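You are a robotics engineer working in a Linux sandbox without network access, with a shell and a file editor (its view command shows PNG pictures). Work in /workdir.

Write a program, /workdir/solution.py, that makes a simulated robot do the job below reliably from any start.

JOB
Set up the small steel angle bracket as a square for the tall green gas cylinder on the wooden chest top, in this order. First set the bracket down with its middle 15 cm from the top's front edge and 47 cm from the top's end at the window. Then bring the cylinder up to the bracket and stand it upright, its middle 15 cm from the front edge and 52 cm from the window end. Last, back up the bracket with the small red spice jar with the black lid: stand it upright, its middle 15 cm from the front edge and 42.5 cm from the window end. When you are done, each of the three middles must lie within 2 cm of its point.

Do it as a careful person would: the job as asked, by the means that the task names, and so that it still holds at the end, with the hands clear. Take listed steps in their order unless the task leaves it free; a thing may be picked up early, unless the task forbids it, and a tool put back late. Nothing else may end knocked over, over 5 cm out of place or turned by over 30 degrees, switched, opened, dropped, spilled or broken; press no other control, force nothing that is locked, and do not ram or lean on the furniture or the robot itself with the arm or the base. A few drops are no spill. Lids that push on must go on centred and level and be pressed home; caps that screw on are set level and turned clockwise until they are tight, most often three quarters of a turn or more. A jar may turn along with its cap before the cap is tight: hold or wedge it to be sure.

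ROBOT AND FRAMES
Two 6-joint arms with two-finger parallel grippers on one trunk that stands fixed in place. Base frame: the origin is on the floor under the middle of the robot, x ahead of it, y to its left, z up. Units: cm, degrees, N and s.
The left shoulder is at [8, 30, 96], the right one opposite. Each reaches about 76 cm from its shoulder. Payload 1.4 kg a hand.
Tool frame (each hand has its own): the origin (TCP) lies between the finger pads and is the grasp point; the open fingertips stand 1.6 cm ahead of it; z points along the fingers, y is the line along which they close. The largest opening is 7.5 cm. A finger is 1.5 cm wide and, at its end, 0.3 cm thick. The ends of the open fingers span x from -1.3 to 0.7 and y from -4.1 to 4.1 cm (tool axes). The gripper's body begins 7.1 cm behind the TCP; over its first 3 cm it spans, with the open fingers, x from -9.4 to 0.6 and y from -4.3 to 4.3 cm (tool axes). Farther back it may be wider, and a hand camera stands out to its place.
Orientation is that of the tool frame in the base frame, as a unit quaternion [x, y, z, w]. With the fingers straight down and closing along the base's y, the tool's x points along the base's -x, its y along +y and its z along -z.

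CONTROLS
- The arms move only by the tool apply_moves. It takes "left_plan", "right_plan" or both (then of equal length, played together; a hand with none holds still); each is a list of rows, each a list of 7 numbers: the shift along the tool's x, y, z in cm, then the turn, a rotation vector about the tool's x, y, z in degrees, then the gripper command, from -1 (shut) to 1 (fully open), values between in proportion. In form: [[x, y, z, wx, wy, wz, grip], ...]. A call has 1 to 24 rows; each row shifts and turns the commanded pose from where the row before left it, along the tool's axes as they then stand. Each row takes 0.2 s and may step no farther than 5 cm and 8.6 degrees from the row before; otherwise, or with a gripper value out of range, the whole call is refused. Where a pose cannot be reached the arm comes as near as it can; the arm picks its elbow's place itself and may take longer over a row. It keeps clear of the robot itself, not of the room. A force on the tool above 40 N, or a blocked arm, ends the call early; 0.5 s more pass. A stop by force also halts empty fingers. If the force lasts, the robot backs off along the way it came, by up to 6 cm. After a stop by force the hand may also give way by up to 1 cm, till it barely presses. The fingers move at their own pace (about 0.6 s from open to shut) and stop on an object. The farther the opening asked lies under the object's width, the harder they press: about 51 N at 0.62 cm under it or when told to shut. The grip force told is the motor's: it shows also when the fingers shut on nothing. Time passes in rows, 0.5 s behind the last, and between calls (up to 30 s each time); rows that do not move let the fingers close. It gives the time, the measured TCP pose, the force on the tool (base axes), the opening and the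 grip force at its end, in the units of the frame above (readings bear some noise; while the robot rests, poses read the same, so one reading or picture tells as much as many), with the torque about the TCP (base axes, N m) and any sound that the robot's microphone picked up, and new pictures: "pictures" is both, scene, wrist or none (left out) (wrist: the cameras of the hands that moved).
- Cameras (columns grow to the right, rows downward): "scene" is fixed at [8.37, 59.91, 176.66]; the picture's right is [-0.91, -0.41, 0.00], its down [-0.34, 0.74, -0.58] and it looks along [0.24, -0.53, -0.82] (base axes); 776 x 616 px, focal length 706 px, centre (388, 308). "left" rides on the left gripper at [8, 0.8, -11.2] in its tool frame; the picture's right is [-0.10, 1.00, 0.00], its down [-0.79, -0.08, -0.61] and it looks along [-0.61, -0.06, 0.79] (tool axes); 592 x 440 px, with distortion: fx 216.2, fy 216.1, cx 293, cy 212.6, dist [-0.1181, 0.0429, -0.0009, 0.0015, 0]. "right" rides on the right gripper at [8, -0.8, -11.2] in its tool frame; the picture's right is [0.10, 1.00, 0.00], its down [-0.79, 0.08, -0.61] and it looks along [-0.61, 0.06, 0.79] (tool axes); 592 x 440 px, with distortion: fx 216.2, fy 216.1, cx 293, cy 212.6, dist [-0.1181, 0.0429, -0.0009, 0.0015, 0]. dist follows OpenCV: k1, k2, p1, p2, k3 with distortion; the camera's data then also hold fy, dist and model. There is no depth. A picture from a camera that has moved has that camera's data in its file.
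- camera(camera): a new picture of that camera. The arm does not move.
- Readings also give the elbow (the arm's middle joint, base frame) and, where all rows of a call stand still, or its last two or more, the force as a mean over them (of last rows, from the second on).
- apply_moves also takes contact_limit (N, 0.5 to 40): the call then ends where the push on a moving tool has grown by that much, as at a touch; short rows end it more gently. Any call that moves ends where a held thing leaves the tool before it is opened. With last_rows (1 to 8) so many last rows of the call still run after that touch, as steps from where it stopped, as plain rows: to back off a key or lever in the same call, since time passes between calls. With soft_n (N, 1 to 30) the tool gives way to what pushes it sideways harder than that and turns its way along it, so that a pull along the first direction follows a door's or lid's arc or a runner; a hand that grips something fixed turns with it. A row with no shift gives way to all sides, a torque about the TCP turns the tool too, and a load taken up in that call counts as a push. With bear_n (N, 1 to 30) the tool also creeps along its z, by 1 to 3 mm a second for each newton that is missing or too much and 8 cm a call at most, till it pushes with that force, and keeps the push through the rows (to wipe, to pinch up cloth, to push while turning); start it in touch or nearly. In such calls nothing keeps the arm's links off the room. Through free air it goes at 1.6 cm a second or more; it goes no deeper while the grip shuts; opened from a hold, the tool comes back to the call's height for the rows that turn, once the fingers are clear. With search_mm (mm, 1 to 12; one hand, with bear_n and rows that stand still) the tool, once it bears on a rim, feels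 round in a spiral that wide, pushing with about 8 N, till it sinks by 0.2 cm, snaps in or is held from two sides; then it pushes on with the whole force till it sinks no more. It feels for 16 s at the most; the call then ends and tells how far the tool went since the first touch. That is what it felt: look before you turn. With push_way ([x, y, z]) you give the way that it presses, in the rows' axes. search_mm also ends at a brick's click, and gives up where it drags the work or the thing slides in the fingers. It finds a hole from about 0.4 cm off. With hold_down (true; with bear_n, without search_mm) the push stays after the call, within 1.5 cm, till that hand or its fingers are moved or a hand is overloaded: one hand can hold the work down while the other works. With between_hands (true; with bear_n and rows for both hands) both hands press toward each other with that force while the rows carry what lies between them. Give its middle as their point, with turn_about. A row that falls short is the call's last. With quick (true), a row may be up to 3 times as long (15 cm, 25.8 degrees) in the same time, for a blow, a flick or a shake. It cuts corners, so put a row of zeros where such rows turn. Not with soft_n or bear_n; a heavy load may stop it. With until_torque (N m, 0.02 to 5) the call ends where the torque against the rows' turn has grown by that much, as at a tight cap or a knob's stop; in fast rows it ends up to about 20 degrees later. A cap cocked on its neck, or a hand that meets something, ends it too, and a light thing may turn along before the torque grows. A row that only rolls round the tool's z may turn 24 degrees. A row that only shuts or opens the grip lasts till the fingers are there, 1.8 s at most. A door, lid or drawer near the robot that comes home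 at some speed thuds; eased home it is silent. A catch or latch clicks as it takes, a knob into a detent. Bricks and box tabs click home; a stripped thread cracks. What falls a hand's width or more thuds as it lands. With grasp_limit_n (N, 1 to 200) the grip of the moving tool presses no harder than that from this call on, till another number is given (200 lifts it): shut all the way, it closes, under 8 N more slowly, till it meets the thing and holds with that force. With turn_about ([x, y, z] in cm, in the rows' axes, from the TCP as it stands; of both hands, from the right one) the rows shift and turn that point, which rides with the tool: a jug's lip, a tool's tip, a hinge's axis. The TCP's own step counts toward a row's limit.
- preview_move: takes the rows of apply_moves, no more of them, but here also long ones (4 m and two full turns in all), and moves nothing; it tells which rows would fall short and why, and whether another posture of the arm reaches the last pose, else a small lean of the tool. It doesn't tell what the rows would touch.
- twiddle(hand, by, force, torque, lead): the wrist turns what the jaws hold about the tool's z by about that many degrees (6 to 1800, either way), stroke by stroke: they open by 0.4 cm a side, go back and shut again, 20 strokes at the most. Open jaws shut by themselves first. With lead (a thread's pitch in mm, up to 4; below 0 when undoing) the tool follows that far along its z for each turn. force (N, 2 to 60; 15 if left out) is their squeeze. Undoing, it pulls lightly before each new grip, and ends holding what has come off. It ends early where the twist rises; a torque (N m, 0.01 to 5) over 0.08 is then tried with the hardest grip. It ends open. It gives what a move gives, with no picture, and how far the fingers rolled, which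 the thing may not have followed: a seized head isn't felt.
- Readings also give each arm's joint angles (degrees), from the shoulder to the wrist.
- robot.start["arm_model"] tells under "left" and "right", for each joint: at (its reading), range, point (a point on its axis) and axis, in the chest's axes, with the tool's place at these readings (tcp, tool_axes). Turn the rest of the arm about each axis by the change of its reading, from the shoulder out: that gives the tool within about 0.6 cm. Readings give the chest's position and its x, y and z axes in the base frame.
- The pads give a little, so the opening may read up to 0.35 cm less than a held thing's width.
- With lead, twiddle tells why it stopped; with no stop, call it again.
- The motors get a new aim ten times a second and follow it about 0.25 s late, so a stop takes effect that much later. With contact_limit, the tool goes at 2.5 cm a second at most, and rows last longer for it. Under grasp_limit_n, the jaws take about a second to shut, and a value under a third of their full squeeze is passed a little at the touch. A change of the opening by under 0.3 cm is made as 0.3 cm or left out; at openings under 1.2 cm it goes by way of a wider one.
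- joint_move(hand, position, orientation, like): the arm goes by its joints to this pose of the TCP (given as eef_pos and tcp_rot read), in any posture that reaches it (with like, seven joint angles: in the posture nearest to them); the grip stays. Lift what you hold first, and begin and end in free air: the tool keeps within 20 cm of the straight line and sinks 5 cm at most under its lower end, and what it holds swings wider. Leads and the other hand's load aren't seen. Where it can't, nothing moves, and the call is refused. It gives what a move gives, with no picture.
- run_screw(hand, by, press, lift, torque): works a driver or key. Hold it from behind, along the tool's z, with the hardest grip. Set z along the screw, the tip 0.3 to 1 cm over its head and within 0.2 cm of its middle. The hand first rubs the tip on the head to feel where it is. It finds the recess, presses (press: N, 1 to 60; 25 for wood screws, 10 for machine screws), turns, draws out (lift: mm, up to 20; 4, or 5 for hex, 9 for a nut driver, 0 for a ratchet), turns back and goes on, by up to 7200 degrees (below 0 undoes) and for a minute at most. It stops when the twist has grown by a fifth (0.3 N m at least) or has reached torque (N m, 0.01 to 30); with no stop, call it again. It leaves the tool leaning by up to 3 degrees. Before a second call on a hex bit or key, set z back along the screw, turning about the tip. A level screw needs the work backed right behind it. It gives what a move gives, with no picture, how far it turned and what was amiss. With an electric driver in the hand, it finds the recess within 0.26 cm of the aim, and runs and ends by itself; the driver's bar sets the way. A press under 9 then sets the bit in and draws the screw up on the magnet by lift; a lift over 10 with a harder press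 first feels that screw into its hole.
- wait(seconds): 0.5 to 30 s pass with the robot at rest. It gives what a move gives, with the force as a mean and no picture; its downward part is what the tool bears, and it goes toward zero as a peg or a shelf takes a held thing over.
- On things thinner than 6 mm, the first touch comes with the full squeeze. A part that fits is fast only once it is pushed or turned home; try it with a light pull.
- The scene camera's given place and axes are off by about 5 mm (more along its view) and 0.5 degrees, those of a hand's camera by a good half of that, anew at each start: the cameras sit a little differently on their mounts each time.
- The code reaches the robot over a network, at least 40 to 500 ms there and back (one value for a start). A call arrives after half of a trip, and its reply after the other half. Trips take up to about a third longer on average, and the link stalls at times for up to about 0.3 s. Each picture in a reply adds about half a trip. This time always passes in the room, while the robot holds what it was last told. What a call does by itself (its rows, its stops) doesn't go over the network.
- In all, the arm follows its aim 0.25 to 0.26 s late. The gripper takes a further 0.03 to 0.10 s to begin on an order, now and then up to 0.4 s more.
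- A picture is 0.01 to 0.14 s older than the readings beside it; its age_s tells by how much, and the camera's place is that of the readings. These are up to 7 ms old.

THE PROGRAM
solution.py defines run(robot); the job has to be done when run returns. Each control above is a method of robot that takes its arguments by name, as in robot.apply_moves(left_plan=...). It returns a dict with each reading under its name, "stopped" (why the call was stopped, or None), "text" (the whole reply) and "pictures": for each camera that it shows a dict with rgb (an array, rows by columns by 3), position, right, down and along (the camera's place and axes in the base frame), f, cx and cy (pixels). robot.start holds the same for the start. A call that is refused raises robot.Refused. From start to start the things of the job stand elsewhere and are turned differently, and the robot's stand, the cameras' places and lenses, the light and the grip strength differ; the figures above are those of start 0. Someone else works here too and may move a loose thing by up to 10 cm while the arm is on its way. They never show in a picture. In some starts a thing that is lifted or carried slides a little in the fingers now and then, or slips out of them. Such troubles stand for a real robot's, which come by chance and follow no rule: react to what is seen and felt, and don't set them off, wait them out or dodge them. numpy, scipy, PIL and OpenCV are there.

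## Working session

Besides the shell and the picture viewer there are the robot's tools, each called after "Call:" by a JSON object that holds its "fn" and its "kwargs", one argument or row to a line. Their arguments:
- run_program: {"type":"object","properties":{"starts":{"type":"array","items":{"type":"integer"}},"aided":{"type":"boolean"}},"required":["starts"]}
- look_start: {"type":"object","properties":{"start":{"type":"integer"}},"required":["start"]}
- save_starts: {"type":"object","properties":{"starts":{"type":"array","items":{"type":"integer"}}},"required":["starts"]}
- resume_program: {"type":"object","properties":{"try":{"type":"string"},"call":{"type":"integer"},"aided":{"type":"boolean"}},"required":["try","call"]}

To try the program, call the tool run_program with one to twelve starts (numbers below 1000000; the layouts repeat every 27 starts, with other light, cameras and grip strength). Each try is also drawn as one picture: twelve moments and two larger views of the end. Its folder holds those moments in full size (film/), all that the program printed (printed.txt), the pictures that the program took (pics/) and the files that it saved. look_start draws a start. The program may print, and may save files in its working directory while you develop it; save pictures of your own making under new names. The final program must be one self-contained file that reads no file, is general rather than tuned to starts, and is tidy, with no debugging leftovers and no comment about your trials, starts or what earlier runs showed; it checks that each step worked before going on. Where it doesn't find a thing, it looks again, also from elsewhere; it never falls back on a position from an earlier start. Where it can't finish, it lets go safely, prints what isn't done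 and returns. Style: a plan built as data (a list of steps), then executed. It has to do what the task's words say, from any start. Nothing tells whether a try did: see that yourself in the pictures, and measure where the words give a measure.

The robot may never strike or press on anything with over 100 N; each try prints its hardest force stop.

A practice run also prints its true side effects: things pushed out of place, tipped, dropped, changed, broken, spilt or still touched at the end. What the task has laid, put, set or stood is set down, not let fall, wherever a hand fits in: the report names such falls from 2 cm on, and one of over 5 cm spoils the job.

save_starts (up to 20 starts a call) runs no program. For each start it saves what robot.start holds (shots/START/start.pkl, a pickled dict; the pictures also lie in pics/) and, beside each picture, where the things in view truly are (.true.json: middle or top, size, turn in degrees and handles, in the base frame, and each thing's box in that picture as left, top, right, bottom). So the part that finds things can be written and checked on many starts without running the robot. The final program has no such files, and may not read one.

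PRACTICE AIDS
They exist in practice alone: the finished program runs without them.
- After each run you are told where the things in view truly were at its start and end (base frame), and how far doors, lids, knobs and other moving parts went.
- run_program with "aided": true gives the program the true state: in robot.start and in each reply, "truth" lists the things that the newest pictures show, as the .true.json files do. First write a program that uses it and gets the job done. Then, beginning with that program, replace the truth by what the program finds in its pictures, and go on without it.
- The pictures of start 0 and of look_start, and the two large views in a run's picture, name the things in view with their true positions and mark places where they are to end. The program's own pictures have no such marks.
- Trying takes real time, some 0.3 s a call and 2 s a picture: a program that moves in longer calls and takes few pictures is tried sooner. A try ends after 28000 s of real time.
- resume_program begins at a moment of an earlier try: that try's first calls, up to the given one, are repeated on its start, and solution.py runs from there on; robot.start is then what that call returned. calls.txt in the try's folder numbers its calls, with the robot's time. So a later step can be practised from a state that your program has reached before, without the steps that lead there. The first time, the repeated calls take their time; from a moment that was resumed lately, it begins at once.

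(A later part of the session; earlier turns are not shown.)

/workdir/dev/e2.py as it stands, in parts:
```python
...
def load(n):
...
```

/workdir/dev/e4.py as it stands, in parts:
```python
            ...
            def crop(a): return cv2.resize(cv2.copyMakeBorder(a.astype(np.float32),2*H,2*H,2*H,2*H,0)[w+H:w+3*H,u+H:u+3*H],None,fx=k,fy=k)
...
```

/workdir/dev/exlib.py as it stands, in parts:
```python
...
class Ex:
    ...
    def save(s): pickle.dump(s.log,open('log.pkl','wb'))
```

```bash
cd /workdir/runs/021_start2004; cat printed.txt | head -40; sed -n 45,60p calls.txt; ls pics | sed -n 1,200p | tr '\n' ' '
```

```text
Trying again: the spice jar is not where it was.
Trying again: the fingers missed the spice jar.
Trying again: not in sight: spice jar.
Trying again: not in sight: spice jar.
Trying again: not in sight: spice jar.
Trying again: not in sight: spice jar.
Trying again: not in sight: spice jar.
Trying again: not in sight: spice jar.
Trying again: not in sight: spice jar.
Trying again: not in sight: spice jar.
Trying again: not in sight: spice jar.
Trying again: not in sight: spice jar.
Trying again: not in sight: spice jar.
Trying again: not in sight: spice jar.
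Trying again: not in sight: spice jar.
Trying again: not in sight: spice jar.
Trying again: not in sight: spice jar.
Not done: the spice jar at 15 cm from the front edge and 42.5 cm from the window end.
45 80.2 s apply_moves
46 82.9 s apply_moves
47 86.8 s apply_moves
48 87.6 s apply_moves
49 90.8 s apply_moves
50 93.0 s apply_moves
51 93.8 s apply_moves
52 95.8 s apply_moves
53 96.6 s apply_moves
54 99.7 s apply_moves
55 101.5 s apply_moves
56 102.4 s apply_moves
57 105.4 s apply_moves
58 106.2 s apply_moves
59 109.0 s apply_moves
60 111.5 s apply_moves
000_left.json 000_left.png 000_right.json 000_right.png 000_scene.json 000_scene.png 006_left.json 006_left.png 006_right.json 006_right.png 006_scene.json 006_scene.png 007_left.json 007_left.png 007_right.json 007_right.png 007_scene.json 007_scene.png 011_right.json 011_right.png 011_scene.json 011_scene.png 013_right.json 013_right.png 013_scene.json 013_scene.png 015_right.json 015_right.png 015_scene.json 015_scene.png 018_right.json 018_right.png 018_scene.json 018_scene.png 021_right.json 021_right.png 021_scene.json 021_scene.png 023_right.json 023_right.png 023_scene.json 023_scene.png 029_left.json 029_left.png 029_right.json 029_right.png 029_scene.json 029_scene.png 033_left.json 033_left.png 033_scene.json 033_scene.png 035_left.json 035_left.png 035_scene.json 035_scene.png 037_left.json 037_left.png 037_scene.json 037_scene.png 039_left.json 039_left.png 039_scene.json 039_scene.png 042_left.json 042_left.png 042_scene.json 042_scene.png 044_left.json 044_left.png 044_scene.json 044_scene.png 046_left.json 046_left.png 046_scene.json 046_scene.png 048_left.json 048_left.png 048_scene.json 048_scene.png 054_left.json 054_left.png 054_right.json 054_right.png 054_scene.json 054_scene.png 058_right.json 058_right.png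 058_scene.json 058_scene.png 060_right.json 060_right.png 060_scene.json 060_scene.png 063_left.json 063_left.png 063_right.json 063_right.png 063_scene.json 063_scene.png 065_right.json 065_right.png 065_scene.json 065_scene.png 070_right.json 070_right.png 070_scene.json 070_scene.png 072_right.json 072_right.png 072_scene.json 072_scene.png 074_right.json 074_right.png 074_scene.json 074_scene.png 076_right.json 076_right.png 076_scene.json 076_scene.png 078_right.json 078_right.png 078_scene.json 078_scene.png 085_left.json 085_left.png 085_right.json 085_right.png 085_scene.json 085_scene.png 087_right.json 087_right.png 087_scene.json 087_scene.png 090_left.json 090_left.png 090_scene.json 090_scene.png 093_right.json 093_right.png 093_scene.json 093_scene.png 096_left.json 096_left.png 096_scene.json 096_scene.png 098_left.json 098_left.png 098_right.json 098_right.png 098_scene.json 098_scene.png 100_right.json 100_right.png 100_scene.json 100_scene.png 103_left.json 103_left.png 103_scene.json 103_scene.png 106_right.json 106_right.png 106_scene.json 106_scene.png 109_left.json 109_left.png 109_scene.json 109_scene.png 111_left.json 111_left.png 111_right.json 111_right.png 111_scene.json 111_scene.png 113_right.json 113_right.png 113_scene.json 113_scene.png 116_left.json 116_left.png 116_scene.json 116_scene.png 119_right.json 119_right.png 119_scene.json 119_scene.png 122_left.json 122_left.png 122_scene.json 122_scene.png 124_left.json 124_left.png 124_right.json 124_right.png 124_scene.json 124_scene.png 126_right.json 126_right.png 126_scene.json 126_scene.png 
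```

```bash
cd /workdir/dev; cat src/1_shapes.py src/2_arm.py
```

```text
"""Set up the angle bracket, the gas cylinder and the spice jar in a row on the chest top.

The scene camera measures the top's edges and the things on it. The hand cameras measure
where the hands truly are. Each thing is carried low over the top, set down, and measured
again. Units are cm, degrees and N; poses are 4 x 4 matrices.
"""

import itertools
from dataclasses import dataclass, replace

import cv2
import numpy as np
from scipy.optimize import least_squares, minimize
from scipy.spatial.transform import Rotation

TOP_Z, TOP_DEPTH, TOP_LENGTH, TOP_THICKNESS = 88.5, 37.0, 102.0, 2.4
UP = np.array([0.0, 0.0, 1.0])
FULL_OPENING = 7.5


class Trouble(Exception):
    """A step did not go as planned."""


# ---------------------------------------------------------------- geometry

def frame(place=(0, 0, 0), turn=(0, 0, 0)):
    """The pose at a place, turned by a rotation vector."""
    pose = np.eye(4)
    pose[:3, :3] = cv2.Rodrigues(np.radians(np.asarray(turn, float)))[0]
    pose[:3, 3] = place
    return pose


def inverse(pose):
    return np.linalg.inv(pose)


def placed(pose, points):
    return points @ pose[:3, :3].T + pose[:3, 3]


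def turn_of(pose):
    return Rotation.from_matrix(pose[:3, :3]).as_rotvec(degrees=True)


def nudged(pose, shift=(0, 0, 0), turn=(0, 0, 0)):
    """The pose shifted along the base's axes and turned about its own origin."""
    result = frame(turn=turn) @ pose
    result[:3, 3] = pose[:3, 3] + shift
    return result


def difference(start, end):
    """The shift and the turn with which nudged() takes start to end."""
    return end[:3, 3] - start[:3, 3], turn_of(end @ inverse(start))


def apart(first, second):
    """The distance and the angle between two poses."""
    return tuple(np.linalg.norm(part) for part in difference(first, second))


def between(start, end, step, turn_step):
    """Poses on the straight way from start to end, without the start."""
    shift, turn = difference(start, end)
    count = int(max(np.linalg.norm(shift) / step, np.linalg.norm(turn) / turn_step)) + 1
    return [nudged(start, shift * k / count, turn * k / count) for k in range(1, count + 1)]


def through(start, waypoints, step, turn_step):
    return [pose for leg in zip([start] + waypoints, waypoints) for pose in between(*leg, step, turn_step)]


def bearing(vector):
    return np.degrees(np.arctan2(vector[1], vector[0]))


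def wrapped(angle, period=360):
    return (angle + period / 2) % period - period / 2


def tool_pose(place, heading, tilt):
    """Fingers that close horizontally and lean by tilt from straight down toward heading."""
    return frame(place, (0, 0, heading)) @ frame(turn=(0, 180 - tilt, 0))


def ramp(value, low, high):
    return np.clip((value - low) / (high - low), 0, 1).astype(np.float32)


def lathe(*profile):
    """Points of a round solid about z from its (height, radius) pairs."""
    angles = np.linspace(0, 2 * np.pi, 24, endpoint=False)
    return np.array([[r * np.cos(a), r * np.sin(a), z] for z, r in profile for a in angles])


def box(xs, ys, zs):
    return np.array(list(itertools.product(xs, ys, zs)), float)


def wedge(first, second, spacing=1.2):
    """Points that fill the solid between two rectangles, each given as (xs, ys, z)."""
    def cuts(ends):
        return np.linspace(0, 1, int(np.abs(np.diff(ends)).max() / spacing) + 2)

    xs, ys, zs = (np.array(pair, float) for pair in zip(first, second))
    u, v, w = (part.ravel() for part in np.meshgrid(cuts(xs), cuts(ys), cuts(zs)))
    x, y = (np.outer(1 - w, ends[0]) + np.outer(w, ends[1]) for ends in (xs, ys))
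    return np.c_[x[:, 0] * (1 - u) + x[:, 1] * u, y[:, 0] * (1 - v) + y[:, 1] * v,
                 zs[0] * (1 - w) + zs[1] * w]


def block(xs, ys, zs, spacing=1.2):
    return wedge((xs, ys, zs[0]), (xs, ys, zs[1]), spacing)


# ---------------------------------------------------------------- shapes

@dataclass(frozen=True, eq=False)
class Shape:
    """A thing about its middle, with z up when it stands."""
    name: str
    height: float
    weight: float
    core: tuple     # half sides of a rectangle; grown by the radius, it is the footprint
    radius: float
    parts: tuple    # (colour, corner points) of the convex parts that show, the most telling first
    solids: tuple   # corner points of the convex solids that it fills

    @property
    def round(self):
        return not any(self.core)


_CYLINDER_BODY = lathe((-9.7, 2.65), (-9.3, 2.85), (5.3, 2.85), (7.9, 1.05))
_CYLINDER_VALVE = lathe((7.9, 0.85), (9.7, 0.85))
_BRACKET_FOOT = box((-1.5, 1.5), (-1, 1), (-1.5, -1.3))
_BRACKET_LEG = box((-1.5, -1.3), (-1, 1), (-1.5, 1.5))
_KNOB_HEAD = lathe((-1.3, 1.0), (-0.7, 1.5), (-0.1, 1.0))
_KNOB_STEM = lathe((-0.1, 0.7), (1.3, 0.7))

CYLINDER = Shape("gas cylinder", 19.4, 6.4, (0, 0), 2.9,
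                 parts=(("green", _CYLINDER_BODY), ("brass", _CYLINDER_VALVE)),
                 solids=(_CYLINDER_BODY, _CYLINDER_VALVE))
JAR = Shape("spice jar", 7.5, 0.8, (0, 0), 2.2,
            parts=(("red", lathe((-3.15, 1.93), (-0.7, 1.93))),
                   ("lid", lathe((3.0, 1.88), (3.7, 1.88)))),
            solids=(lathe((-3.75, 2.2), (2.2, 2.2), (3.75, 1.95)),))
BRACKET = Shape("angle bracket", 3.0, 0.15, (1.5, 1.0), 0.0,
                parts=(("steel", _BRACKET_FOOT), ("mirror", _BRACKET_LEG)),
                solids=(_BRACKET_FOOT, _BRACKET_LEG))
KNOB = Shape("wooden knob", 2.6, 0.1, (0, 0), 1.5,
             parts=(("pale", _KNOB_HEAD), ("pale", _KNOB_STEM)),
             solids=(_KNOB_HEAD, _KNOB_STEM))

# A finger's sections from its tip backward: x range, thickness, z.
FINGER = (((-0.9, 0.5), 0.35, 1.5), ((-2.6, 0.5), 0.8, -1.1),
          ((-7.6, 0.5), 2.65, -5.1), ((-7.6, 0.5), 2.65, -6.6))
FINGER_PIECES = [wedge((xs, (0.05, t), z), (next_xs, (0.05, next_t), next_z))
                 for (xs, t, z), (next_xs, next_t, next_z) in zip(FINGER, FINGER[1:])]
HAND_BODY = [block((-9.4, 0.6), (-4.3, 4.3), (-6.6, -9.5), 2.0),
             block((-7.4, -1.4), (-3.0, 3.0), (-9.0, -20.0), 3.0)]
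HAND_CAMERA = [block((7.0, 10.6), (-2.2, 2.2), (-10.4, -14.0), 2.0),
               block((-1.4, 7.0), (-1.3, 1.3), (-12.0, -13.4), 2.0)]


def hand_pieces(opening, camera=True):
    """The hand's convex pieces as points in the tool frame."""
    fingers = [(piece + (0, opening / 2, 0)) * (1, side, 1)
               for piece in FINGER_PIECES for side in (1, -1)]
    return fingers + HAND_BODY + (HAND_CAMERA if camera else [])


def standing(shape, spot, yaw=0.0):
    return frame((spot[0], spot[1], TOP_Z + shape.height / 2), (0, 0, yaw))


def below(shape, pose):
    """A thing standing straight under where it hangs."""
    return standing(shape, pose[:2, 3], bearing(pose[:3, 0]))


def body(shape, pose):
    return [placed(pose, solid) for solid in shape.solids]


def underside(shape, pose):
    """How far the thing's lowest point is above the top."""
    return np.concatenate(body(shape, pose))[:, 2].min() - TOP_Z


def gap(points, shape, pose):
    """The least distance from the points to the envelope of a thing."""
    local = (points - pose[:3, 3]) @ pose[:3, :3]
    across = np.hypot(*np.maximum(np.abs(local[:, :2]) - shape.core, 0).T) - shape.radius
    along = np.abs(local[:, 2]) - shape.height / 2
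    outside = np.hypot(np.maximum(across, 0), np.maximum(along, 0))
    return (outside + np.minimum(np.maximum(across, along), 0)).min()


# ---------------------------------------------------------------- arm model

class Arm:
    """One arm's kinematics, with what pictures have told about its reading errors.

    The error terms are six fixed joint offsets, a shift of the whole arm, and six terms
    of joint play that hold only from one look to the next.
    """

    JOINTS = [0, 1, 3, 4, 5, 6]
    ERROR_SPREAD = np.array([0.7, 0.7, 0.7, 3.0, 2.5, 2.5, 2.0, 2.0, 1.0])
    PLAY_SPREAD = np.array([0.15, 0.2, 0.2, 0.5, 0.4, 0.4])
    STIFFNESS = np.array([140, 140, 140, 17.5, 17.5, 17.5])   # N cm for a degree
    FRICTION = np.array([0.2, 0.5, 0.55, 0.35, 0.25, 0.3])    # degrees of command that it swallows

    def __init__(self, side, start):
        model, chest = start["arm_model"][side], np.array(start["chest position"])
        self.side = side
        self.zero = np.array(model["at"])[self.JOINTS]
        self.limits = np.array(model["range"])[self.JOINTS]
        self.points = np.array(model["point"])[self.JOINTS] + chest
        self.axes = np.array(model["axis"])[self.JOINTS]
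        self.tool = frame(model["tcp"] + chest)
        self.tool[:3, :3] = Rotation.from_matrix(np.transpose(model["tool_axes"])).as_matrix()
        self.errors, self.measured = np.zeros(15), False
        self.doubt = np.diag(np.r_[self.ERROR_SPREAD, self.PLAY_SPREAD] ** 2)
        self.grip = 1.0                # the gripper's command
        self.held = self.hold = None   # the thing in the fingers and its pose in the tool frame
        self.read(start)
        self.reset_command()
        self.mount = inverse(self.reading) @ camera_pose(start["pictures"][side])

    def read(self, reply):
        self.joints = np.array(reply[f"{self.side}_joint angles"])[self.JOINTS]
        self.opening = reply[f"{self.side}_width"]
        self.reading = self.chain(self.joints)[0]

    def reset_command(self):
        self.command = self.joints               # the joint angles last commanded
        self.load, self.bias = 0.0, np.zeros(6)  # the weight and the other lag that they make up for

    def chain(self, joints):
        """The tool's pose and each joint's point and axis, free of errors."""
        motion, points, axes = np.eye(4), [], []
        for point, axis, angle in zip(self.points, self.axes, joints - self.zero):
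            points.append(placed(motion, point))
            axes.append(motion[:3, :3] @ axis)
            swing = frame(turn=axis * angle)
            swing[:3, 3] = point - swing[:3, :3] @ point
            motion = motion @ swing
        return motion @ self.tool, np.array(points), np.array(axes)

    def true_chain(self, joints):
        tool, points, axes = self.chain(joints + self.errors[:6] + self.errors[9:])
        return nudged(tool, self.errors[6:9]), points + self.errors[6:9], axes

    @property
    def pose(self):
        """Where the tool truly is."""
        return self.true_chain(self.joints)[0]

    @staticmethod
    def jacobian(place, points, axes):
        return np.r_[np.radians(np.cross(axes, place - points)).T, axes.T]

    def solve(self, pose, seed=None):
        """The joint readings that truly put the tool at the pose, or None."""
        joints = self.zero if seed is None else seed
        weights = np.repeat([1.0, 0.35], 3)
        for _ in range(30):
            tool, points, axes = self.true_chain(joints)
            miss = np.concatenate(difference(tool, pose)) * weights
            if np.linalg.norm(miss) < 0.02:
                return joints
            slopes = self.jacobian(tool[:3, 3], points, axes) * weights[:, None]
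            step = np.linalg.solve(slopes.T @ slopes + 2e-4 * np.eye(6), slopes.T @ miss)
            joints = np.clip(joints + step * min(1, 25 / np.abs(step).max()), *self.limits.T)
        return None

    def sag(self, joints):
        """How far the load bends the soft joints."""
        tool, points, axes = self.chain(joints)
        middle = (tool @ self.hold if self.held else tool)[:3, 3]
        return np.sum(np.cross(middle - points, UP * self.load) * axes, 1) / self.STIFFNESS

    def commands(self, poses, load):
        """The joint commands that lead the tool through true poses despite sag and friction.

        A greater load is taken up before the move, a lesser one is given off after it.
        """
        lag = self.command - self.joints - self.sag(self.joints) - self.bias
        friction = np.clip(lag, -self.FRICTION, self.FRICTION)
        self.bias = self.bias + lag - friction
        change = np.linspace(self.load, load, 5)[1:]
        stages = [(pose, max(load, self.load)) for pose in poses]
        if load > self.load:
            stages[:0] = [(self.pose, part) for part in change]
        elif load < self.load:
            stages += [(poses[-1], part) for part in change]
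        joints, commands = self.joints, []
        for pose, part in stages:
            before, joints = joints, self.solve(pose, joints)
            if joints is None:
                raise Trouble(f"the {self.side} hand cannot reach its aim")
            if part != self.load:
                self.load, self.bias = part, 0.4 * self.bias
            friction = np.clip(friction + 5 * (joints - before), -self.FRICTION, self.FRICTION)
            commands.append(joints + self.sag(joints) + self.bias + friction)
        return commands

    def relax(self):
        """The joint commands with which the arm stops bearing and pressing where it is."""
        self.load, self.bias = 0.0, np.zeros(6)
        return list(np.linspace(self.command, self.joints, 4)[1:])

    def slack(self, joints):
        """How many degrees the joints have to spare; negative where the camera meets the arm."""
        tool, points, _ = self.chain(joints)
        upper_arm = np.r_[np.linspace(points[0], points[1], 3), np.linspace(points[1], points[2], 9)]
        if np.linalg.norm(upper_arm - placed(tool, HAND_CAMERA[0].mean(0)), axis=1).min() < 7:
            return -1.0
        spare = np.minimum(joints - self.limits[:, 0], self.limits[:, 1] - joints)
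        return min(spare.min(), joints[2] - 20)

    def links(self, joints):
        """The upper arm, the forearm and the wrist as points."""
        _, points, axes = self.true_chain(joints)
        cube = box(*[(-3.3, 3.3)] * 3)
        motor = points[4] + np.outer((-5, 5), axes[4])
        return [(np.linspace(a, b, 8)[:, None] + cube).reshape(-1, 3)
                for a, b in (points[1:3], points[2:4], points[3:5], motor)]

    def pieces(self, whole):
        """Convex pieces of the hand where it truly is; if whole, with its camera and the arm."""
        pose = self.pose
        hand = [placed(pose, piece) for piece in hand_pieces(self.opening, whole)]
        return hand + (self.links(self.joints) if whole else [])

    def expect(self):
        """The hand camera's likely pose, its doubt, and how the error terms move it."""
        self.errors[9:] = self.doubt[9:] = self.doubt[:, 9:] = 0
        self.doubt[9:, 9:] = np.diag((self.PLAY_SPREAD * (3 if self.held is CYLINDER else 1)) ** 2)
        tool, points, axes = self.true_chain(self.joints)
        camera = tool @ self.mount
        by_joints = self.jacobian(camera[:3, 3], points, axes)
        slopes = np.c_[by_joints, np.eye(6)[:, :3], by_joints]
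        return camera, slopes @ self.doubt @ slopes.T, slopes

    def learn(self, slopes, correction, doubt_left):
        """Takes a measured correction of the camera's pose into the error terms."""
        doubt = slopes @ self.doubt @ slopes.T
        gain = self.doubt @ slopes.T @ np.linalg.inv(doubt)
        self.errors += gain @ correction
        self.doubt -= gain @ (doubt - doubt_left) @ gain.T
        self.measured = True
```

```bash
cd /workdir/dev; cat src/3_view.py src/4_sight.py; cat devlog.py
```

```text
# ---------------------------------------------------------------- pictures

def camera_pose(picture):
    pose = frame(picture["position"])
    axes = np.c_[picture["right"], picture["down"], picture["along"]]
    pose[:3, :3] = Rotation.from_matrix(axes).as_matrix()
    return pose


def sample(image, pixels):
    """The image's values at a two-dimensional array of pixels; zero beyond its border."""
    return cv2.remap(image, pixels.astype(np.float32), None, cv2.INTER_LINEAR)


class View:
    """A picture free of distortion, with its camera's pose and its colours sorted out."""

    def __init__(self, picture):
        self.pose = camera_pose(picture)
        self.focus = np.array([picture["f"], picture.get("fy", picture["f"])])
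        self.centre = np.array([picture["cx"], picture["cy"]])
        rgb = np.asarray(picture["rgb"], np.float32)
        self.free = np.ones(rgb.shape[:2], np.float32)
        if picture.get("dist") is not None:
            lens = np.r_[np.c_[np.diag(self.focus), self.centre], [[0, 0, 1]]]
            rgb, self.free = (cv2.undistort(image, lens, np.asarray(picture["dist"], float))
                              for image in (rgb, self.free))
        self.rgb = cv2.GaussianBlur(rgb, (0, 0), 0.6)

        # Hues count from the wood's own hue, which cancels the camera's colour cast.
        red, light, blue = np.moveaxis(np.log(self.rgb + 6), 2, 0)
        red, blue = red - light, blue - light
        wooden = (red - blue > 0.3) & (red > 0.05) & (blue < -0.15)
        if wooden.any():
            red, blue, light = (part - np.median(part[wooden]) for part in (red, blue, light))
        green = -red - 0.62 * blue
        self.light, self.grey = light, blue - red
        self.plain = ramp(np.abs(green), 0.24, 0.14)
        black = ramp(light + np.maximum(red, 0), -0.7, -1.1) * ramp(green, 0.22, 0.1)
        self.colours = {
            "wood": ramp(self.grey, 0.48, 0.2) * self.plain,
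            "green": ramp(green, 0.1, 0.22) * ramp(red, -0.1, -0.18),
            "brass": ramp(blue, -0.06, -0.18) * ramp(green, 0.06, 0.13),
            "red": ramp(green, -0.08, -0.22),
            "lid": np.maximum(black, ramp(self.grey, 0.3, 0.55) * ramp(light, 0.3, 0.05) * self.plain),
            "dark": ramp(light, -0.15, -0.5) * ramp(self.grey, 0.15, 0.35) * self.plain,
        }

    def project(self, points, pose=None):
        """The pixels and the depths of points."""
        pose = self.pose if pose is None else pose
        local = (points - pose[:3, 3]) @ pose[:3, :3]
        depth = local[..., 2]
        return local[..., :2] / np.maximum(depth, 0.5)[..., None] * self.focus + self.centre, depth

    def at(self, image, points):
        """What an image of this view holds at a two-dimensional array of points."""
        pixels, depth = self.project(points)
        return sample(image, pixels) * (depth > 2)

    def cover(self, pieces, margin=0):
        """The mask of the pixels that convex pieces cover, grown by margin pixels."""
        mask = np.zeros(self.free.shape, np.uint8)
        for points in pieces:
            pixels, depth = self.project(points)
            if np.count_nonzero(depth > 1) > 2:
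                cv2.fillConvexPoly(mask, cv2.convexHull(np.rint(pixels[depth > 1]).astype(np.int32)), 1)
        grow = cv2.dilate if margin > 0 else cv2.erode
        disc = cv2.getStructuringElement(cv2.MORPH_ELLIPSE, (2 * abs(margin) + 1,) * 2)
        return grow(mask, disc).astype(np.float32)

    def weigh(self, top):
        """For each part's colour, how each pixel speaks for it (up to 1) or against it (-1)."""
        self.on_top = on_top = self.cover([top.surface], -1)
        wood = self.colours["wood"] * on_top * self.free + 1e-4
        share = cv2.blur(wood, (35, 35))
        grey, light = (part - cv2.blur(part * wood, (35, 35)) / share for part in (self.grey, self.light))
        mirror = np.maximum(ramp(grey, 0.06, 0.24), ramp(np.abs(light), 0.1, 0.34))
        lid = self.colours["lid"] * np.maximum(on_top, ramp(self.light, -0.3, -0.7))
        soft = cv2.GaussianBlur(np.log(self.rgb + 6), (0, 0), 1.0)
        steepness = np.sqrt(np.sum(np.square(np.gradient(soft, axis=(0, 1))), 0).mean(2))
        steepest_near = cv2.dilate(steepness, np.ones((5, 5))) + 1e-6
        edge = ramp(steepness, 0.02, 0.045) * ramp(steepness / steepest_near, 0.2, 0.9)
        self.evidence = {
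            "green": 2 * self.colours["green"] - 1,
            "brass": 2 * self.colours["brass"] - 1,
            "red": 1.2 * self.colours["red"] - 0.2,
            "lid": 2 * lid - 1,
            "steel": (2 * ramp(grey, 0.12, 0.42) - 1) * self.plain * on_top,
            "mirror": (1.4 * mirror - 0.4) * self.plain * on_top,
            "edge": 2 * edge - 1,
            "pale": (3 * ramp(light, 0.1, 0.24) * self.colours["wood"] - 0.3) * on_top,
        }

    def match(self, shape, pose, free):
        """For each part of a thing, the picture's evidence and its area in sight and in all.

        A part that mirrors the wood also counts by the edges along its outline.
        """
        parts = [(colour, *self.project(placed(pose, points))) for colour, points in shape.parts]
        left, totals = 1.0, np.zeros((len(parts), 3))
        corners = np.concatenate([pixels for _, pixels, _ in parts])
        low = np.maximum(corners.min(0).astype(int) - 2, 0)
        high = np.minimum(corners.max(0).astype(int) + 4, free.shape[::-1])
        if min(depth.min() for _, _, depth in parts) < 2 or (high <= low).any():
            return totals
        stride = int(np.sqrt(np.prod(high - low)) / 70) + 1
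        window = np.s_[low[1]:high[1]:stride, low[0]:high[0]:stride]
        rows, columns = (np.arange(s.start, s.stop, stride, dtype=np.float32) for s in window)
        for index, (colour, pixels, _) in sorted(enumerate(parts), key=lambda part: part[1][2].mean()):
            hull = cv2.convexHull(pixels.astype(np.float32))[:, 0]
            sides = np.roll(hull, -1, 0) - hull
            sides /= np.hypot(*sides.T)[:, None] + 1e-9
            inside = ((sides[:, :1] * (rows - hull[:, 1:]))[:, :, None]
                      - (sides[:, 1:] * (columns - hull[:, :1]))[:, None, :]).min(0)
            face = np.clip(0.5 + inside / stride, 0, 1) * left
            left, cues = left - face, {colour: face}
            if colour == "mirror":
                rim = np.clip(2 - np.abs(inside), 0, 1)
                cues = {"edge": rim, colour: face * min(1, 0.7 * rim.sum() / (face.sum() + 1))}
            for cue, mask in cues.items():
                seen = mask * free[window]
                totals[index] += (seen * self.evidence[cue][window]).sum(), seen.sum(), mask.sum()
        return totals * stride ** 2

    def outline(self, points, pose):
        """A convex solid's outline: points on it, and for each a point a little farther inside."""
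        pixels, depth = self.project(points, pose)
        if depth.min() < 2:
            return points[:0], points[:0], points[:0]
        order = cv2.convexHull(pixels.astype(np.float32), returnPoints=False)[:, 0]
        order = np.r_[order, order[0]]
        way = np.r_[0, np.cumsum(np.linalg.norm(np.diff(pixels[order], axis=0), axis=1))]
        stops = np.linspace(0, way[-1], int(np.clip(way[-1] / 5, 12, 60)), endpoint=False)
        here, onward = (np.stack([np.interp(s, way, column) for column in points[order].T], 1)
                        for s in (stops, stops + 0.5))
        return here, onward, np.broadcast_to(points.mean(0), here.shape)

    def find_edges(self, colour, outline, pose, reach):
        """Looks across an outline for the colour's border; gives points, pixels and normals."""
        (here, depth), (onward, _), (inner, _) = (self.project(points, pose) for points in outline)
        normals = (onward - here)[:, ::-1] * (1, -1)
        normals *= np.sign(np.sum(normals * (here - inner), 1))[:, None]
        normals /= np.hypot(*normals.T)[:, None] + 1e-9

        def across(offsets):
            return here[:, None] + offsets[..., None] * normals[:, None]

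        line = across(np.arange(-reach - 3, reach + 4))
        windows, free = (np.lib.stride_tricks.sliding_window_view(sample(image, line), 7, axis=1)
                         for image in (self.colours[colour], self.free))
        drop = windows @ np.array([1, 1, 1, 0, -1, -1, -1]) / 3 * free.min(2)
        best = np.argmax(drop - 0.1 * np.abs(np.linspace(-1, 1, 2 * reach + 1)), 1)
        fine = (best - reach)[:, None] + np.arange(-2.5, 2.6, 0.5)
        shades = sample(self.rgb, across(fine))
        steepness = np.sum((shades[:, 2:] - shades[:, :-2]) ** 2, 2)
        steepness = np.maximum(steepness - 0.4 * steepness.max(1, keepdims=True), 1e-6)
        offsets = np.sum(steepness * fine[:, 1:-1], 1) / steepness.sum(1)
        found = (depth > 2) & (drop[np.arange(len(best)), best] > 0.4)
        return outline[0][found], (here + offsets[:, None] * normals)[found], normals[found]

    def align(self, outlines, doubt, reaches):
        """Corrects the camera's pose until known outlines lie on the picture's edges.

        outlines(pose) gives (colour, outline) pairs. Returns the correction, the doubt
        that is left of it, and the number of edge points that fit.
        """
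        start, correction = self.pose, np.zeros(6)
        prior = np.linalg.cholesky(np.linalg.inv(doubt)).T
        for reach in reaches:
            edges = [self.find_edges(colour, outline, self.pose, reach)
                     for colour, outline in outlines(self.pose) if len(outline[0])]
            points, pixels, normals = (np.concatenate(part) for part in zip(*edges))

            def misses(trial):
                moved = self.project(points, nudged(start, trial[:3], trial[3:]))[0]
                return np.sum((moved - pixels) * normals, 1)

            def costs(trial):
                miss = misses(trial) / max(0.7, reach / 6)
                return np.r_[0.5 * np.sign(miss) * np.sqrt(np.log1p(miss ** 2)), prior @ trial]

            fit = least_squares(costs, correction, max_nfev=15)
            correction = fit.x
            self.pose = nudged(start, correction[:3], correction[3:])
        fitting = np.count_nonzero(np.abs(misses(correction)) < 1.2)
        return correction, np.linalg.inv(fit.jac.T @ fit.jac), fitting


class Top:
    """The chest top, by the corner where its front edge meets its end at the window (at the right)."""

    def __init__(self, corner):
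        self.corner = np.array([corner[0], corner[1], TOP_Z])
        self.surface = self.corner + block((0, TOP_DEPTH), (0, TOP_LENGTH), (0, 0), 3.0)

    def point(self, from_front, from_window):
        return self.corner[:2] + (from_front, from_window)

    def outline(self, pose):
        """The wood's border as seen from the pose, in the form of View.outline."""
        corners = self.corner + np.array([(0, 0, 0), (TOP_DEPTH, 0, 0),
                                          (TOP_DEPTH, TOP_LENGTH, 0), (0, TOP_LENGTH, 0)])
        sides = []
        for start, end in zip(corners, np.roll(corners, -1, 0)):
            length = np.linalg.norm(end - start)
            along = (end - start) / length
            inward = np.cross(UP, along)
            edge = start + np.arange(1.5, length - 1, 1.25)[:, None] * along
            side_shows = (pose[:3, 3] - start) @ inward < 0
            border = edge - UP * TOP_THICKNESS * side_shows
            sides.append((border, border + 0.1 * along, edge + 0.5 * inward))
        return tuple(np.concatenate(part) for part in zip(*sides))


def level_grid(xs, ys, spacing):
    """Points in the top's plane, as rows along x and columns along y."""
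    x, y = np.meshgrid(np.arange(*xs, spacing), np.arange(*ys, spacing), indexing="ij")
    return np.stack([x, y, np.full_like(x, TOP_Z)], 2)


def peaks(heat, count, apart):
    """The indices of the highest positive spots of a map."""
    tops = np.argwhere((heat == cv2.dilate(heat, np.ones((apart, apart)))) & (heat > 0))
    return sorted(map(tuple, tops), key=lambda spot: -heat[spot])[:count]


@dataclass
class Sighting:
    """A pose of a thing and how well the pictures bear it out."""
    pose: np.ndarray
    evidence: float   # pixels that speak for it, less those against it
    telling: float    # the same for its most telling part, in the best view
    area: float       # its pixels that nothing hides
    share: float      # how much of it is in sight in the best view

    @property
    def in_sight(self):
        return self.share > 0.25

    @property
    def good(self):
        return self.in_sight and self.evidence > max(12, 0.2 * self.area)

    @property
    def likely(self):
        return self.in_sight and self.evidence > max(12, 0.05 * self.area)


class Sight:
    """What the cameras have told of the top, the things on it and the arms.

    All places count in the frame of the scene camera as fitted to the top's edges.
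    """

    NEAREST = 7.0   # a camera nearer to a thing than this tells nothing of its place
    SCENE_DOUBT = np.eye(6)
    MOUNT_DOUBT = np.diag(np.array([0.3, 0.3, 0.2, 0.3, 0.3, 0.3]) ** 2)

    def __init__(self, arms):
        self.arms = arms
        self.top = self.scene_pose = None
        self.poses = {}     # the last known pose of each thing
        self.seen = set()   # the things that the latest look has borne out

    def open_view(self, name, picture):
        """A view in which the robot is masked."""
        view = View(picture)
        if name in self.arms:
            view.pose = self.arms[name].pose @ self.arms[name].mount
        elif self.scene_pose is not None:
            view.pose = self.scene_pose
        for side, arm in self.arms.items():
            margin = 3 if side == name else 2 if arm.measured else 12
            view.free *= 1 - view.cover(arm.pieces(whole=side != name), margin)
        return view

    def find_top(self, picture):
        """Finds the top and fits the scene camera to it; tells whether that worked."""
        view, spacing = self.open_view("scene", picture), 0.25
        grid = level_grid((10, 110), (-90, 90), spacing)
        wood = view.at((2 * view.colours["wood"] - 1) * view.free, grid)
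        slab = np.ones((round(TOP_DEPTH / spacing), round(TOP_LENGTH / spacing)), np.float32)
        for spot in peaks(cv2.matchTemplate(wood, slab, cv2.TM_CCORR), 1, 3):
            top = Top(grid[spot])
            fitting = view.align(lambda pose: [("wood", top.outline(pose))],
                                 self.SCENE_DOUBT, (25, 12, 6, 4, 3))[2]
            if fitting >= 50:
                self.top, self.scene_pose = top, view.pose
        return self.top is not None

    def fit_mount(self, side, picture):
        """Corrects the hand camera's place on the hand by the fingers that it sees."""
        arm, view = self.arms[side], View(picture)
        view.pose = arm.mount
        fingers = hand_pieces(arm.opening)[:4]
        fitting = view.align(lambda pose: [("dark", view.outline(piece, pose)) for piece in fingers],
                             self.MOUNT_DOUBT, (8, 5, 3))[2]
        if fitting >= 25:
            arm.mount = view.pose

    def fit_arm(self, side, picture):
        """Measures where a hand truly is from the top's edges and the standing cylinder."""
        arm = self.arms[side]
        view = self.open_view(side, picture)
        free = view.free
        view.pose, doubt, slopes = arm.expect()
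        if arm.held:
            view.free = free * (1 - view.cover(body(arm.held, arm.pose @ arm.hold), 6))
        marks = [(colour, placed(self.poses[CYLINDER], points))
                 for colour, points in CYLINDER.parts if CYLINDER in self.seen]

        def outlines(pose):
            return [("wood", self.top.outline(pose)),
                    *((colour, view.outline(points, pose)) for colour, points in marks)]

        reaches = (20, 10, 5, 3) if arm.measured else (40, 25, 12, 6, 4, 3)
        correction, doubt_left, fitting = view.align(outlines, doubt, reaches)
        if fitting >= 20:
            arm.learn(slopes, correction, doubt_left)
        view.pose, view.free = arm.pose @ arm.mount, free
        return view

    def look(self, pictures, shapes):
        """Looks for these things in a scene picture and hand pictures of one moment."""
        holders = [arm for arm in self.arms.values() if arm.held]
        self.poses.update({arm.held: arm.pose @ arm.hold for arm in holders})
        loose = [shape for shape in shapes if all(arm.held is not shape for arm in holders)]
        scene = self.open_view("scene", pictures["scene"])
        scene.weigh(self.top)
        self.seen = {CYLINDER} if CYLINDER in loose and self.locate(CYLINDER, [scene]) else set()
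        views = [self.fit_arm(side, pictures[side]) for side in self.arms if side in pictures]
        views.append(self.open_view("scene", pictures["scene"]))
        for view in views:
            view.weigh(self.top)
        for arm in holders:
            self.locate_held(arm, views)
        for shape in loose:
            if shape in self.seen or self.locate(shape, views):
                self.seen.add(shape)
            elif shape not in self.poses:
                break   # a part of it could be taken for one of the smaller things

    def others(self, shape):
        return {other: pose for other, pose in self.poses.items() if other is not shape}

    def unhidden(self, view, shape, pose=None):
        """The pixels free of the robot and of other things; given a pose, of nearer things."""
        def distance(place):
            return np.linalg.norm(place[:2, 3] - view.pose[:2, 3])

        solids = [solid for other, place in self.others(shape).items() for solid in body(other, place)
                  if pose is None or distance(place) < distance(pose)]
        return view.free * (1 - view.cover(solids, 1))

    def fit(self, shape, views, pose_of, steps=(), known=True, guesses=()):
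        """The best Sighting among the poses pose_of(*values), from zeros or a better guess on.

        A known pose is given up only as far as the pictures clearly speak for another.
        """
        values = np.zeros(len(steps))
        start = pose_of(*values)
        corners = placed(start, np.concatenate([points for _, points in shape.parts]))
        views = [view for view in views if view.project(corners)[1].min() > self.NEAREST]
        frees = [self.unhidden(view, shape, start if known else None) for view in views]

        def matches(trial):
            pose = pose_of(*trial)
            return np.array([view.match(shape, pose, free) for view, free in zip(views, frees)])

        def cost(units):
            return pull * np.linalg.norm(units) - matches(units * steps)[..., 0].sum()

        if steps:
            pull = known * (6 + 0.5 * np.sqrt(matches(values)[..., 1].sum()))
            first = min(np.divide([values, *guesses], steps), key=cost)
            options = dict(initial_simplex=first + np.r_[[values], np.eye(len(steps))], xatol=0.05, fatol=1)
            values = minimize(cost, first, method="Nelder-Mead", options=options).x * steps
        evidence, area, whole = matches(values).T
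        return Sighting(pose_of(*values), evidence.sum(), evidence[0].max(), area.sum(),
                        (area.sum(0) / (whole.sum(0) + 1)).max())

    def fit_standing(self, shape, views, pose, known):
        """The best Sighting of a thing on the top near the pose."""
        if shape.round:
            return self.fit(shape, views, lambda x, y: nudged(pose, (x, y, 0)), (0.4, 0.4), known)
        return self.fit(shape, views, lambda x, y, yaw: nudged(pose, (x, y, 0), (0, 0, yaw)),
                        (0.3, 0.3, 15), known)

    def stands_alone(self, shape, views, pose):
        """Whether a thing here is clear of the others; a small one needs bare wood around it."""
        def wood_around(view):
            ring = (view.cover(solids, 7) - view.cover(solids, 3)) * view.on_top
            return (ring * view.free * view.colours["wood"]).sum() / (ring.sum() + 1)

        solids = body(shape, pose)
        points = np.vstack([*solids, pose[:3, 3]])
        return (all(gap(points, *other) > -0.5 for other in self.others(shape).items())
                and (shape in (CYLINDER, JAR) or max(map(wood_around, views)) > 0.7))

    def search(self, shape, views):
        """The good Sightings of a thing at the likeliest spots of the whole top."""
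        x, y, _ = self.top.corner
        grid, heat = level_grid((x, x + TOP_DEPTH), (y, y + TOP_LENGTH), 0.25), 0
        for view, (colour, points) in itertools.product(views, shape.parts):
            free = self.unhidden(view, shape) * (view.on_top if colour == "lid" else 1)
            image = view.evidence[colour] * free
            height = points[:, 2].mean() + shape.height / 2
            size = int(4 * np.ptp(points[:, 1]))
            heat = heat + cv2.blur(view.at(image + 0.6 * np.abs(image), grid + UP * height), (size, size))
        yaws = (0,) if shape.round else range(0, 360, 45)
        sightings = [self.fit_standing(shape, views, standing(shape, grid[spot], yaw), known=False)
                     for spot in peaks(heat, 3, 17) for yaw in yaws]
        return [sighting for sighting in sightings if sighting.good and sighting.telling > 15
                and self.stands_alone(shape, views, sighting.pose)]

    def locate(self, shape, views):
        """Finds a thing where it was, or else anywhere on the top; tells whether it is seen."""
        last, gone, sightings = self.poses.get(shape), True, []
        if last is not None:
            before = self.fit(shape, views, lambda: last)
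            if not before.in_sight:
                return False
            near = self.fit_standing(shape, views, last, known=True)
            if near.likely and apart(last, near.pose)[0] < 0.8:
                self.poses[shape] = near.pose
                return True
            gone, sightings = before.evidence < 0, [near] if near.good else []
        sightings += [sighting for sighting in self.search(shape, views)
                      if gone or apart(last, sighting.pose)[0] < 4]
        if sightings:
            best = max(sightings, key=lambda sighting: sighting.evidence).pose
            if gone or apart(last, best)[0] > 0.8:
                self.poses[shape] = best
        return bool(sightings)

    def locate_held(self, arm, views):
        """Measures how a thing has slid between the fingers, if it is large enough to tell."""
        tool, hold = arm.pose, arm.hold

        def slid(x, z, turn):
            return tool @ frame((x, 0, z), (0, turn, 0)) @ hold

        if arm.held.round:
            down_x, _, down_z = -tool[2, :3]
            sunk = [(drop * down_x, drop * down_z, 0) for drop in (0.7, 1.4, 2.1, 2.8)]
            sighting = self.fit(arm.held, views, slid, (0.3, 0.3, 2), guesses=sunk)
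            if sighting.likely:
                arm.hold = inverse(tool) @ sighting.pose
        self.poses[arm.held] = tool @ arm.hold
import pickle as _pickle, traceback as _tb, time as _time
_NAMES={CYLINDER:'soda gas cylinder',JAR:'paprika jar',BRACKET:'angle bracket',KNOB:'spare wooden knob'}
def lean(pose): return np.degrees(np.arccos(np.clip(pose[2, 2], -1, 1)))
_run=run
def run(robot):
    log=[('start',{},robot.start)]; out=open('trace.txt','w'); truth={}; looks=[]
    def note(r):
        for t in r.get('truth') or []: truth[t['name']]=t
    note(robot.start)
    def f(v): return '['+' '.join(f'{x:.2f}' for x in np.ravel(v))+']'
    class R:
        start=robot.start; Refused=robot.Refused
        def apply_moves(s,**k):
            r=robot.apply_moves(**k); log.append(('apply_moves',k,r)); note(r)
            fr=[x.name for x in _tb.extract_stack()[:-1] if x.name not in ('send','run','execute','<module>','hold_still','_look')][-2:]
            for side in ('left','right'):
                if side+'_plan' in k:
                    print(f"#{len(log)-1} t{r['t']} {'.'.join(fr)} {side[0]} n{len(k[side+'_plan'])} p{r[side+'_eef_pos']} F{r[side+'_contact_force']} w{r[side+'_width']} g{r[side+'_grasp_force']} {r['stopped'] or ''} {[(a,r[a]) for a in r if 'reach' in a or 'sound' in a or 'heard' in a] or ''}",file=out,flush=True)
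            return r
    look0=Sight.look
    def _look(self,pictures,shapes):
        looks.append(dict(call=len(log)-1,shapes=[x.name for x in shapes],held={k:(a.held.name,a.hold) for k,a in self.arms.items() if a.held},poses={k.name:v for k,v in self.poses.items()}))
        look0(self,pictures,shapes); s='     '
        for side,a in self.arms.items():
            if side in pictures:
                d=difference(a.reading,a.pose); s+=f' {side[0]}err{f(d[0])}{f(d[1])}'
                if a.held: s+=f' hold{f(a.hold[:3,3])} lean{lean(self.poses[a.held]):.1f} under{underside(a.held,self.poses[a.held]):.2f}'
        s+='\n     '
        off=self.top.corner-(np.array(truth['canning chest top']['top'])-(17,51,0)) if truth else None
        fresh={t['name'] for t in log[-1][2].get('truth') or []}
        for sh in shapes:
            nm=_NAMES[sh]; s+=' '+nm.split()[-1][:4]+('' if sh in self.seen else '*' if any(a.held is sh for a in self.arms.values()) else '?')
            if sh not in self.poses: s+='LOST'; continue
            p=self.poses[sh]
            if nm in fresh:
                t=truth[nm]; s+=f" e{f(p[:3,3]-off-t['centre'])}"+(f" y{wrapped(bearing(p[:3,0])-t['yaw']):.0f}" if sh is BRACKET else '')+(f" TILT{t['tilt']}" if t['tilt'] else '')
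                if sh is not KNOB: s+=f" @{t['centre']}"
            else: s+=' '+f(p[:3,3]-self.top.corner)+(f" y{bearing(p[:3,0]):.0f}" if sh is BRACKET else '')
        print(s,file=out,flush=True)
    Sight.look=_look
    try: _run(R())
    finally:
        Sight.look=look0
        out.close()
        small=[(a,k,dict(r,pictures={c:{x:y for x,y in p.items() if x!='rgb'} for c,p in (r.get('pictures') or {}).items()})) for a,k,r in log]
        with open('log.pkl','wb') as fh: _pickle.dump(small,fh)
        with open('looks.pkl','wb') as fh: _pickle.dump(looks,fh)
```

```bash
cd /workdir/runs/021_start2004; python -c "
from PIL import Image
ims=[Image.open(f'pics/{n}.png').convert('RGB') for n in ('058_right','060_right','058_scene','060_scene')]
W=Image.new('RGB',(1184,440+500))
W.paste(ims[0],(0,0));W.paste(ims[1],(592,0))
for i,im in enumerate(ims[2:]):
    W.paste(im.crop((400,100,696,350)).resize((592,500),Image.LANCZOS),(592*i,440))
W.save('/tmp/a.png')
"; sed -n 1,3p calls.txt; python - <<'E'
import pickle
log=pickle.load(open('/workdir/runs/021_start2004/log.pkl','rb'))
for i in (48,51,52,53,54,55,56):
    r=log[i][2]
    print(i,r['t'],r['text'][:900].replace('\n',' | '))
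    for t in r.get('truth') or []:
        if 'jar' in t['name']: print('   ',t)
E
```

```text
1 1.4 s apply_moves
2 2.8 s apply_moves
3 4.5 s apply_moves
48 87.6 t: 87.6 | left_eef_pos: [21.26, 32.72, 102.08] | left_tcp_rot: [0.083, 0.964, -0.018, 0.252] | left_contact_force: [0.1, -0.7, -2.5] | left_mean force: [0.53, -0.4, -1.84] | left_wrist_torque: [0.04, -0.05, -0.01] | left_width: 7.26 | left_grasp_force: 0.0 | left_joint angles: [-16.7, -40.9, 0.0, 122.8, 71.2, 77.8, -23.7] | left_elbow: [-8.59, 25.6, 115.99] | right_eef_pos: [21.33, -31.41, 102.05] | right_tcp_rot: [-0.096, 0.964, 0.016, 0.247] | right_contact_force: [0.6, 0.3, -0.9] | right_mean force: [0.47, 0.65, -0.63] | right_wrist_torque: [-0.04, -0.06, -0.03] | right_width: 1.86 | right_grasp_force: 0.0 | right_joint angles: [-9.6, -41.2, 0.0, 122.9, 70.9, 81.0, -18.9] | right_elbow: [-9.21, -27.38, 115.91] | left joints allow a turn about the tool's z of: [100.0, -180.0] | right joints allow a turn about the tool's z of: [170.0, -110.0] | chest position: [0.0, 0.01, 96.0] | chest axes: [[1.0, 0.0, 0.0], [0.0, 1.0, 0.0], [0.
    {'name': 'paprika jar', 'centre': [45.2, -23.9, 92.2], 'size': [4.4, 4.4, 7.5], 'yaw': -1.0, 'tilt': 0, 'foot_top_z': [88.5, 96.0]}
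51 93.8 t: 93.8 | left_eef_pos: [21.27, 32.72, 102.11] | left_tcp_rot: [0.083, 0.964, -0.017, 0.252] | left_contact_force: [0.1, -1.1, -1.7] | left_mean force: [0.29, -0.2, -1.66] | left_wrist_torque: [0.06, -0.03, 0.01] | left_width: 7.26 | left_grasp_force: 0.0 | left_joint angles: [-16.7, -40.9, 0.0, 122.8, 71.2, 77.8, -23.7] | left_elbow: [-8.59, 25.6, 115.99] | right_eef_pos: [38.14, -24.4, 99.26] | right_tcp_rot: [-0.072, 0.904, 0.028, 0.422] | right_contact_force: [-0.9, -1.1, 0.6] | right_mean force: [-0.93, -0.95, 0.75] | right_wrist_torque: [-0.01, 0.03, 0.03] | right_width: 7.04 | right_grasp_force: 0.0 | right_joint angles: [10.7, -22.5, 0.0, 131.5, 20.9, 91.8, 0.8] | right_elbow: [-1.89, -31.49, 120.41] | right joints allow a turn about the tool's z of: [120.0, -120.0] | chest position: [0.0, 0.01, 96.0] | chest axes: [[1.0, 0.0, 0.0], [0.0, 1.0, 0.0], [0.0, 0.0, 1.0]]
    {'name': 'paprika jar', 'centre': [45.2, -23.9, 92.2], 'size': [4.4, 4.4, 7.5], 'yaw': -1.0, 'tilt': 0, 'foot_top_z': [88.5, 96.0]}
52 95.8 t: 95.8 | left_eef_pos: [21.28, 32.72, 102.12] | left_tcp_rot: [0.083, 0.964, -0.017, 0.253] | left_contact_force: [0.8, -0.5, -1.3] | left_wrist_torque: [0.03, -0.01, 0.04] | left_width: 7.26 | left_grasp_force: 0.1 | left_joint angles: [-16.7, -40.9, 0.0, 122.7, 71.2, 77.8, -23.7] | left_elbow: [-8.59, 25.6, 115.99] | right_eef_pos: [42.02, -24.14, 97.87] | right_tcp_rot: [-0.067, 0.894, 0.021, 0.443] | right_contact_force: [-3.5, 0.8, 0.1] | right_wrist_torque: [-0.04, 0.04, -0.09] | right_width: 7.04 | right_grasp_force: 0.0 | right_joint angles: [10.4, -14.3, 0.0, 130.9, 10.8, 92.7, 0.5] | right_elbow: [1.59, -30.79, 121.59] | right joints allow a turn about the tool's z of: [120.0, -120.0] | chest position: [0.0, 0.01, 96.0] | chest axes: [[1.0,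 0.0, 0.0], [0.0, 1.0, 0.0], [0.0, 0.0, 1.0]]
    {'name': 'paprika jar', 'centre': [43.9, -28.9, 92.6], 'size': [4.4, 4.4, 7.5], 'yaw': -3.0, 'tilt': 14, 'foot_top_z': [88.3, 96.9]}
53 96.6 t: 96.6 | left_eef_pos: [21.28, 32.72, 102.12] | left_tcp_rot: [0.083, 0.964, -0.017, 0.253] | left_contact_force: [0.3, -1.0, -1.9] | left_mean force: [0.46, -0.35, -1.56] | left_wrist_torque: [0.02, -0.04, 0.0] | left_width: 7.26 | left_grasp_force: 0.0 | left_joint angles: [-16.7, -40.9, 0.0, 122.7, 71.2, 77.8, -23.7] | left_elbow: [-8.59, 25.6, 115.99] | right_eef_pos: [41.96, -24.16, 97.64] | right_tcp_rot: [-0.067, 0.895, 0.021, 0.44] | right_contact_force: [-2.2, -0.2, 0.9] | right_mean force: [-2.4, 0.52, 0.35] | right_wrist_torque: [-0.02, -0.11, -0.06] | right_width: 7.04 | right_grasp_force: 0.0 | right_joint angles: [10.4, -14.0, 0.0, 130.9, 10.9, 92.7, 0.5] | right_elbow: [1.69, -30.79, 121.61] | right joints allow a turn about the tool's z of: [120.0, -120.0] | chest position: [0.0, 0.01, 96.0] | chest axes: [[1.0, 0.0, 0.0], [0.0, 1.0, 0.0], [0.0, 0.0, 1.0]]
    {'name': 'paprika jar', 'centre': [44.6, -27.9, 90.7], 'size': [4.4, 4.4, 7.5], 'yaw': -38.0, 'tilt': 90, 'foot_top_z': [87.8, 93.6]}
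54 99.7 t: 99.7 | left_eef_pos: [21.3, 32.72, 102.14] | left_tcp_rot: [0.083, 0.964, -0.017, 0.253] | left_contact_force: [1.1, -0.1, -1.8] | left_wrist_torque: [0.03, -0.04, 0.0] | left_width: 7.26 | left_grasp_force: 0.0 | left_joint angles: [-16.7, -40.9, 0.0, 122.7, 71.2, 77.8, -23.7] | left_elbow: [-8.59, 25.6, 115.99] | right_eef_pos: [34.68, -25.06, 102.87] | right_tcp_rot: [-0.068, 0.899, 0.023, 0.432] | right_contact_force: [-1.2, -2.4, -3.3] | right_wrist_torque: [0.02, -0.06, 0.05] | right_width: 7.04 | right_grasp_force: 0.0 | right_joint angles: [11.4, -31.9, 0.0, 129.0, 31.6, 93.2, 1.2] | right_elbow: [-5.7, -32.41, 118.4] | right joints allow a turn about the tool's z of: [120.0, -120.0] | chest position: [0.0, 0.01, 96.0] | chest axes: [[1.0, 0.0, 0.0], [0.0, 1.0, 0.0], [0.0, 0.0, 1.0]]
    {'name': 'paprika jar', 'centre': [44.6, -27.9, 90.7], 'size': [4.4, 4.4, 7.5], 'yaw': -38.0, 'tilt': 90, 'foot_top_z': [87.8, 93.6]}
55 101.5 t: 101.5 | left_eef_pos: [21.3, 32.72, 102.15] | left_tcp_rot: [0.083, 0.964, -0.017, 0.253] | left_contact_force: [0.3, 0.2, -1.1] | left_wrist_torque: [0.04, -0.03, -0.01] | left_width: 7.26 | left_grasp_force: 0.0 | left_joint angles: [-16.7, -40.9, 0.0, 122.7, 71.2, 77.8, -23.7] | left_elbow: [-8.59, 25.6, 115.99] | right_eef_pos: [20.9, -31.18, 101.73] | right_tcp_rot: [-0.096, 0.967, 0.015, 0.236] | right_contact_force: [0.6, -0.3, -0.4] | right_wrist_torque: [-0.03, -0.02, -0.01] | right_width: 7.04 | right_grasp_force: 0.0 | right_joint angles: [-8.3, -41.2, 0.0, 123.3, 71.7, 81.9, -17.8] | right_elbow: [-9.19, -27.81, 115.81] | right joints allow a turn about the tool's z of: [170.0, -110.0] | chest position: [0.0, 0.01, 96.0] | chest axes: [[1.0, 0.0, 0.0], [0.0, 1.0, 0.0], [0.0, 0.0, 1.0]]
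    {'name': 'paprika jar', 'centre': [44.6, -27.9, 90.7], 'size': [4.4, 4.4, 7.5], 'yaw': -38.0, 'tilt': 90, 'foot_top_z': [87.8, 93.6]}
56 102.4 t: 102.4 | left_eef_pos: [21.3, 32.72, 102.15] | left_tcp_rot: [0.083, 0.964, -0.017, 0.253] | left_contact_force: [0.8, -0.6, -0.9] | left_mean force: [0.03, -0.19, -1.92] | left_wrist_torque: [0.06, -0.02, 0.0] | left_width: 7.26 | left_grasp_force: 0.0 | left_joint angles: [-16.7, -40.9, 0.0, 122.7, 71.2, 77.8, -23.7] | left_elbow: [-8.59, 25.6, 115.99] | right_eef_pos: [20.9, -31.2, 101.73] | right_tcp_rot: [-0.095, 0.967, 0.015, 0.236] | right_contact_force: [-0.2, 0.4, -3.8] | right_mean force: [0.62, 0.86, -1.69] | right_wrist_torque: [-0.01, -0.04, -0.05] | right_width: 7.04 | right_grasp_force: 0.0 | right_joint angles: [-8.4, -41.2, 0.0, 123.3, 71.7, 81.9, -17.8] | right_elbow: [-9.22, -27.7, 115.81] | left joints allow a turn about the tool's z of: [100.0, -180.0] | right joints allow a turn about the tool's z of: [170.0, -110.0] | chest position: [0.0, 0.01, 96.0] | chest axes: [[1.0, 0.0, 0.0], [0.0, 1.0, 0.0], [0.0, 
    {'name': 'paprika jar', 'centre': [44.6, -27.9, 90.7], 'size': [4.4, 4.4, 7.5], 'yaw': -38.0, 'tilt': 90, 'foot_top_z': [87.8, 93.6]}
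```

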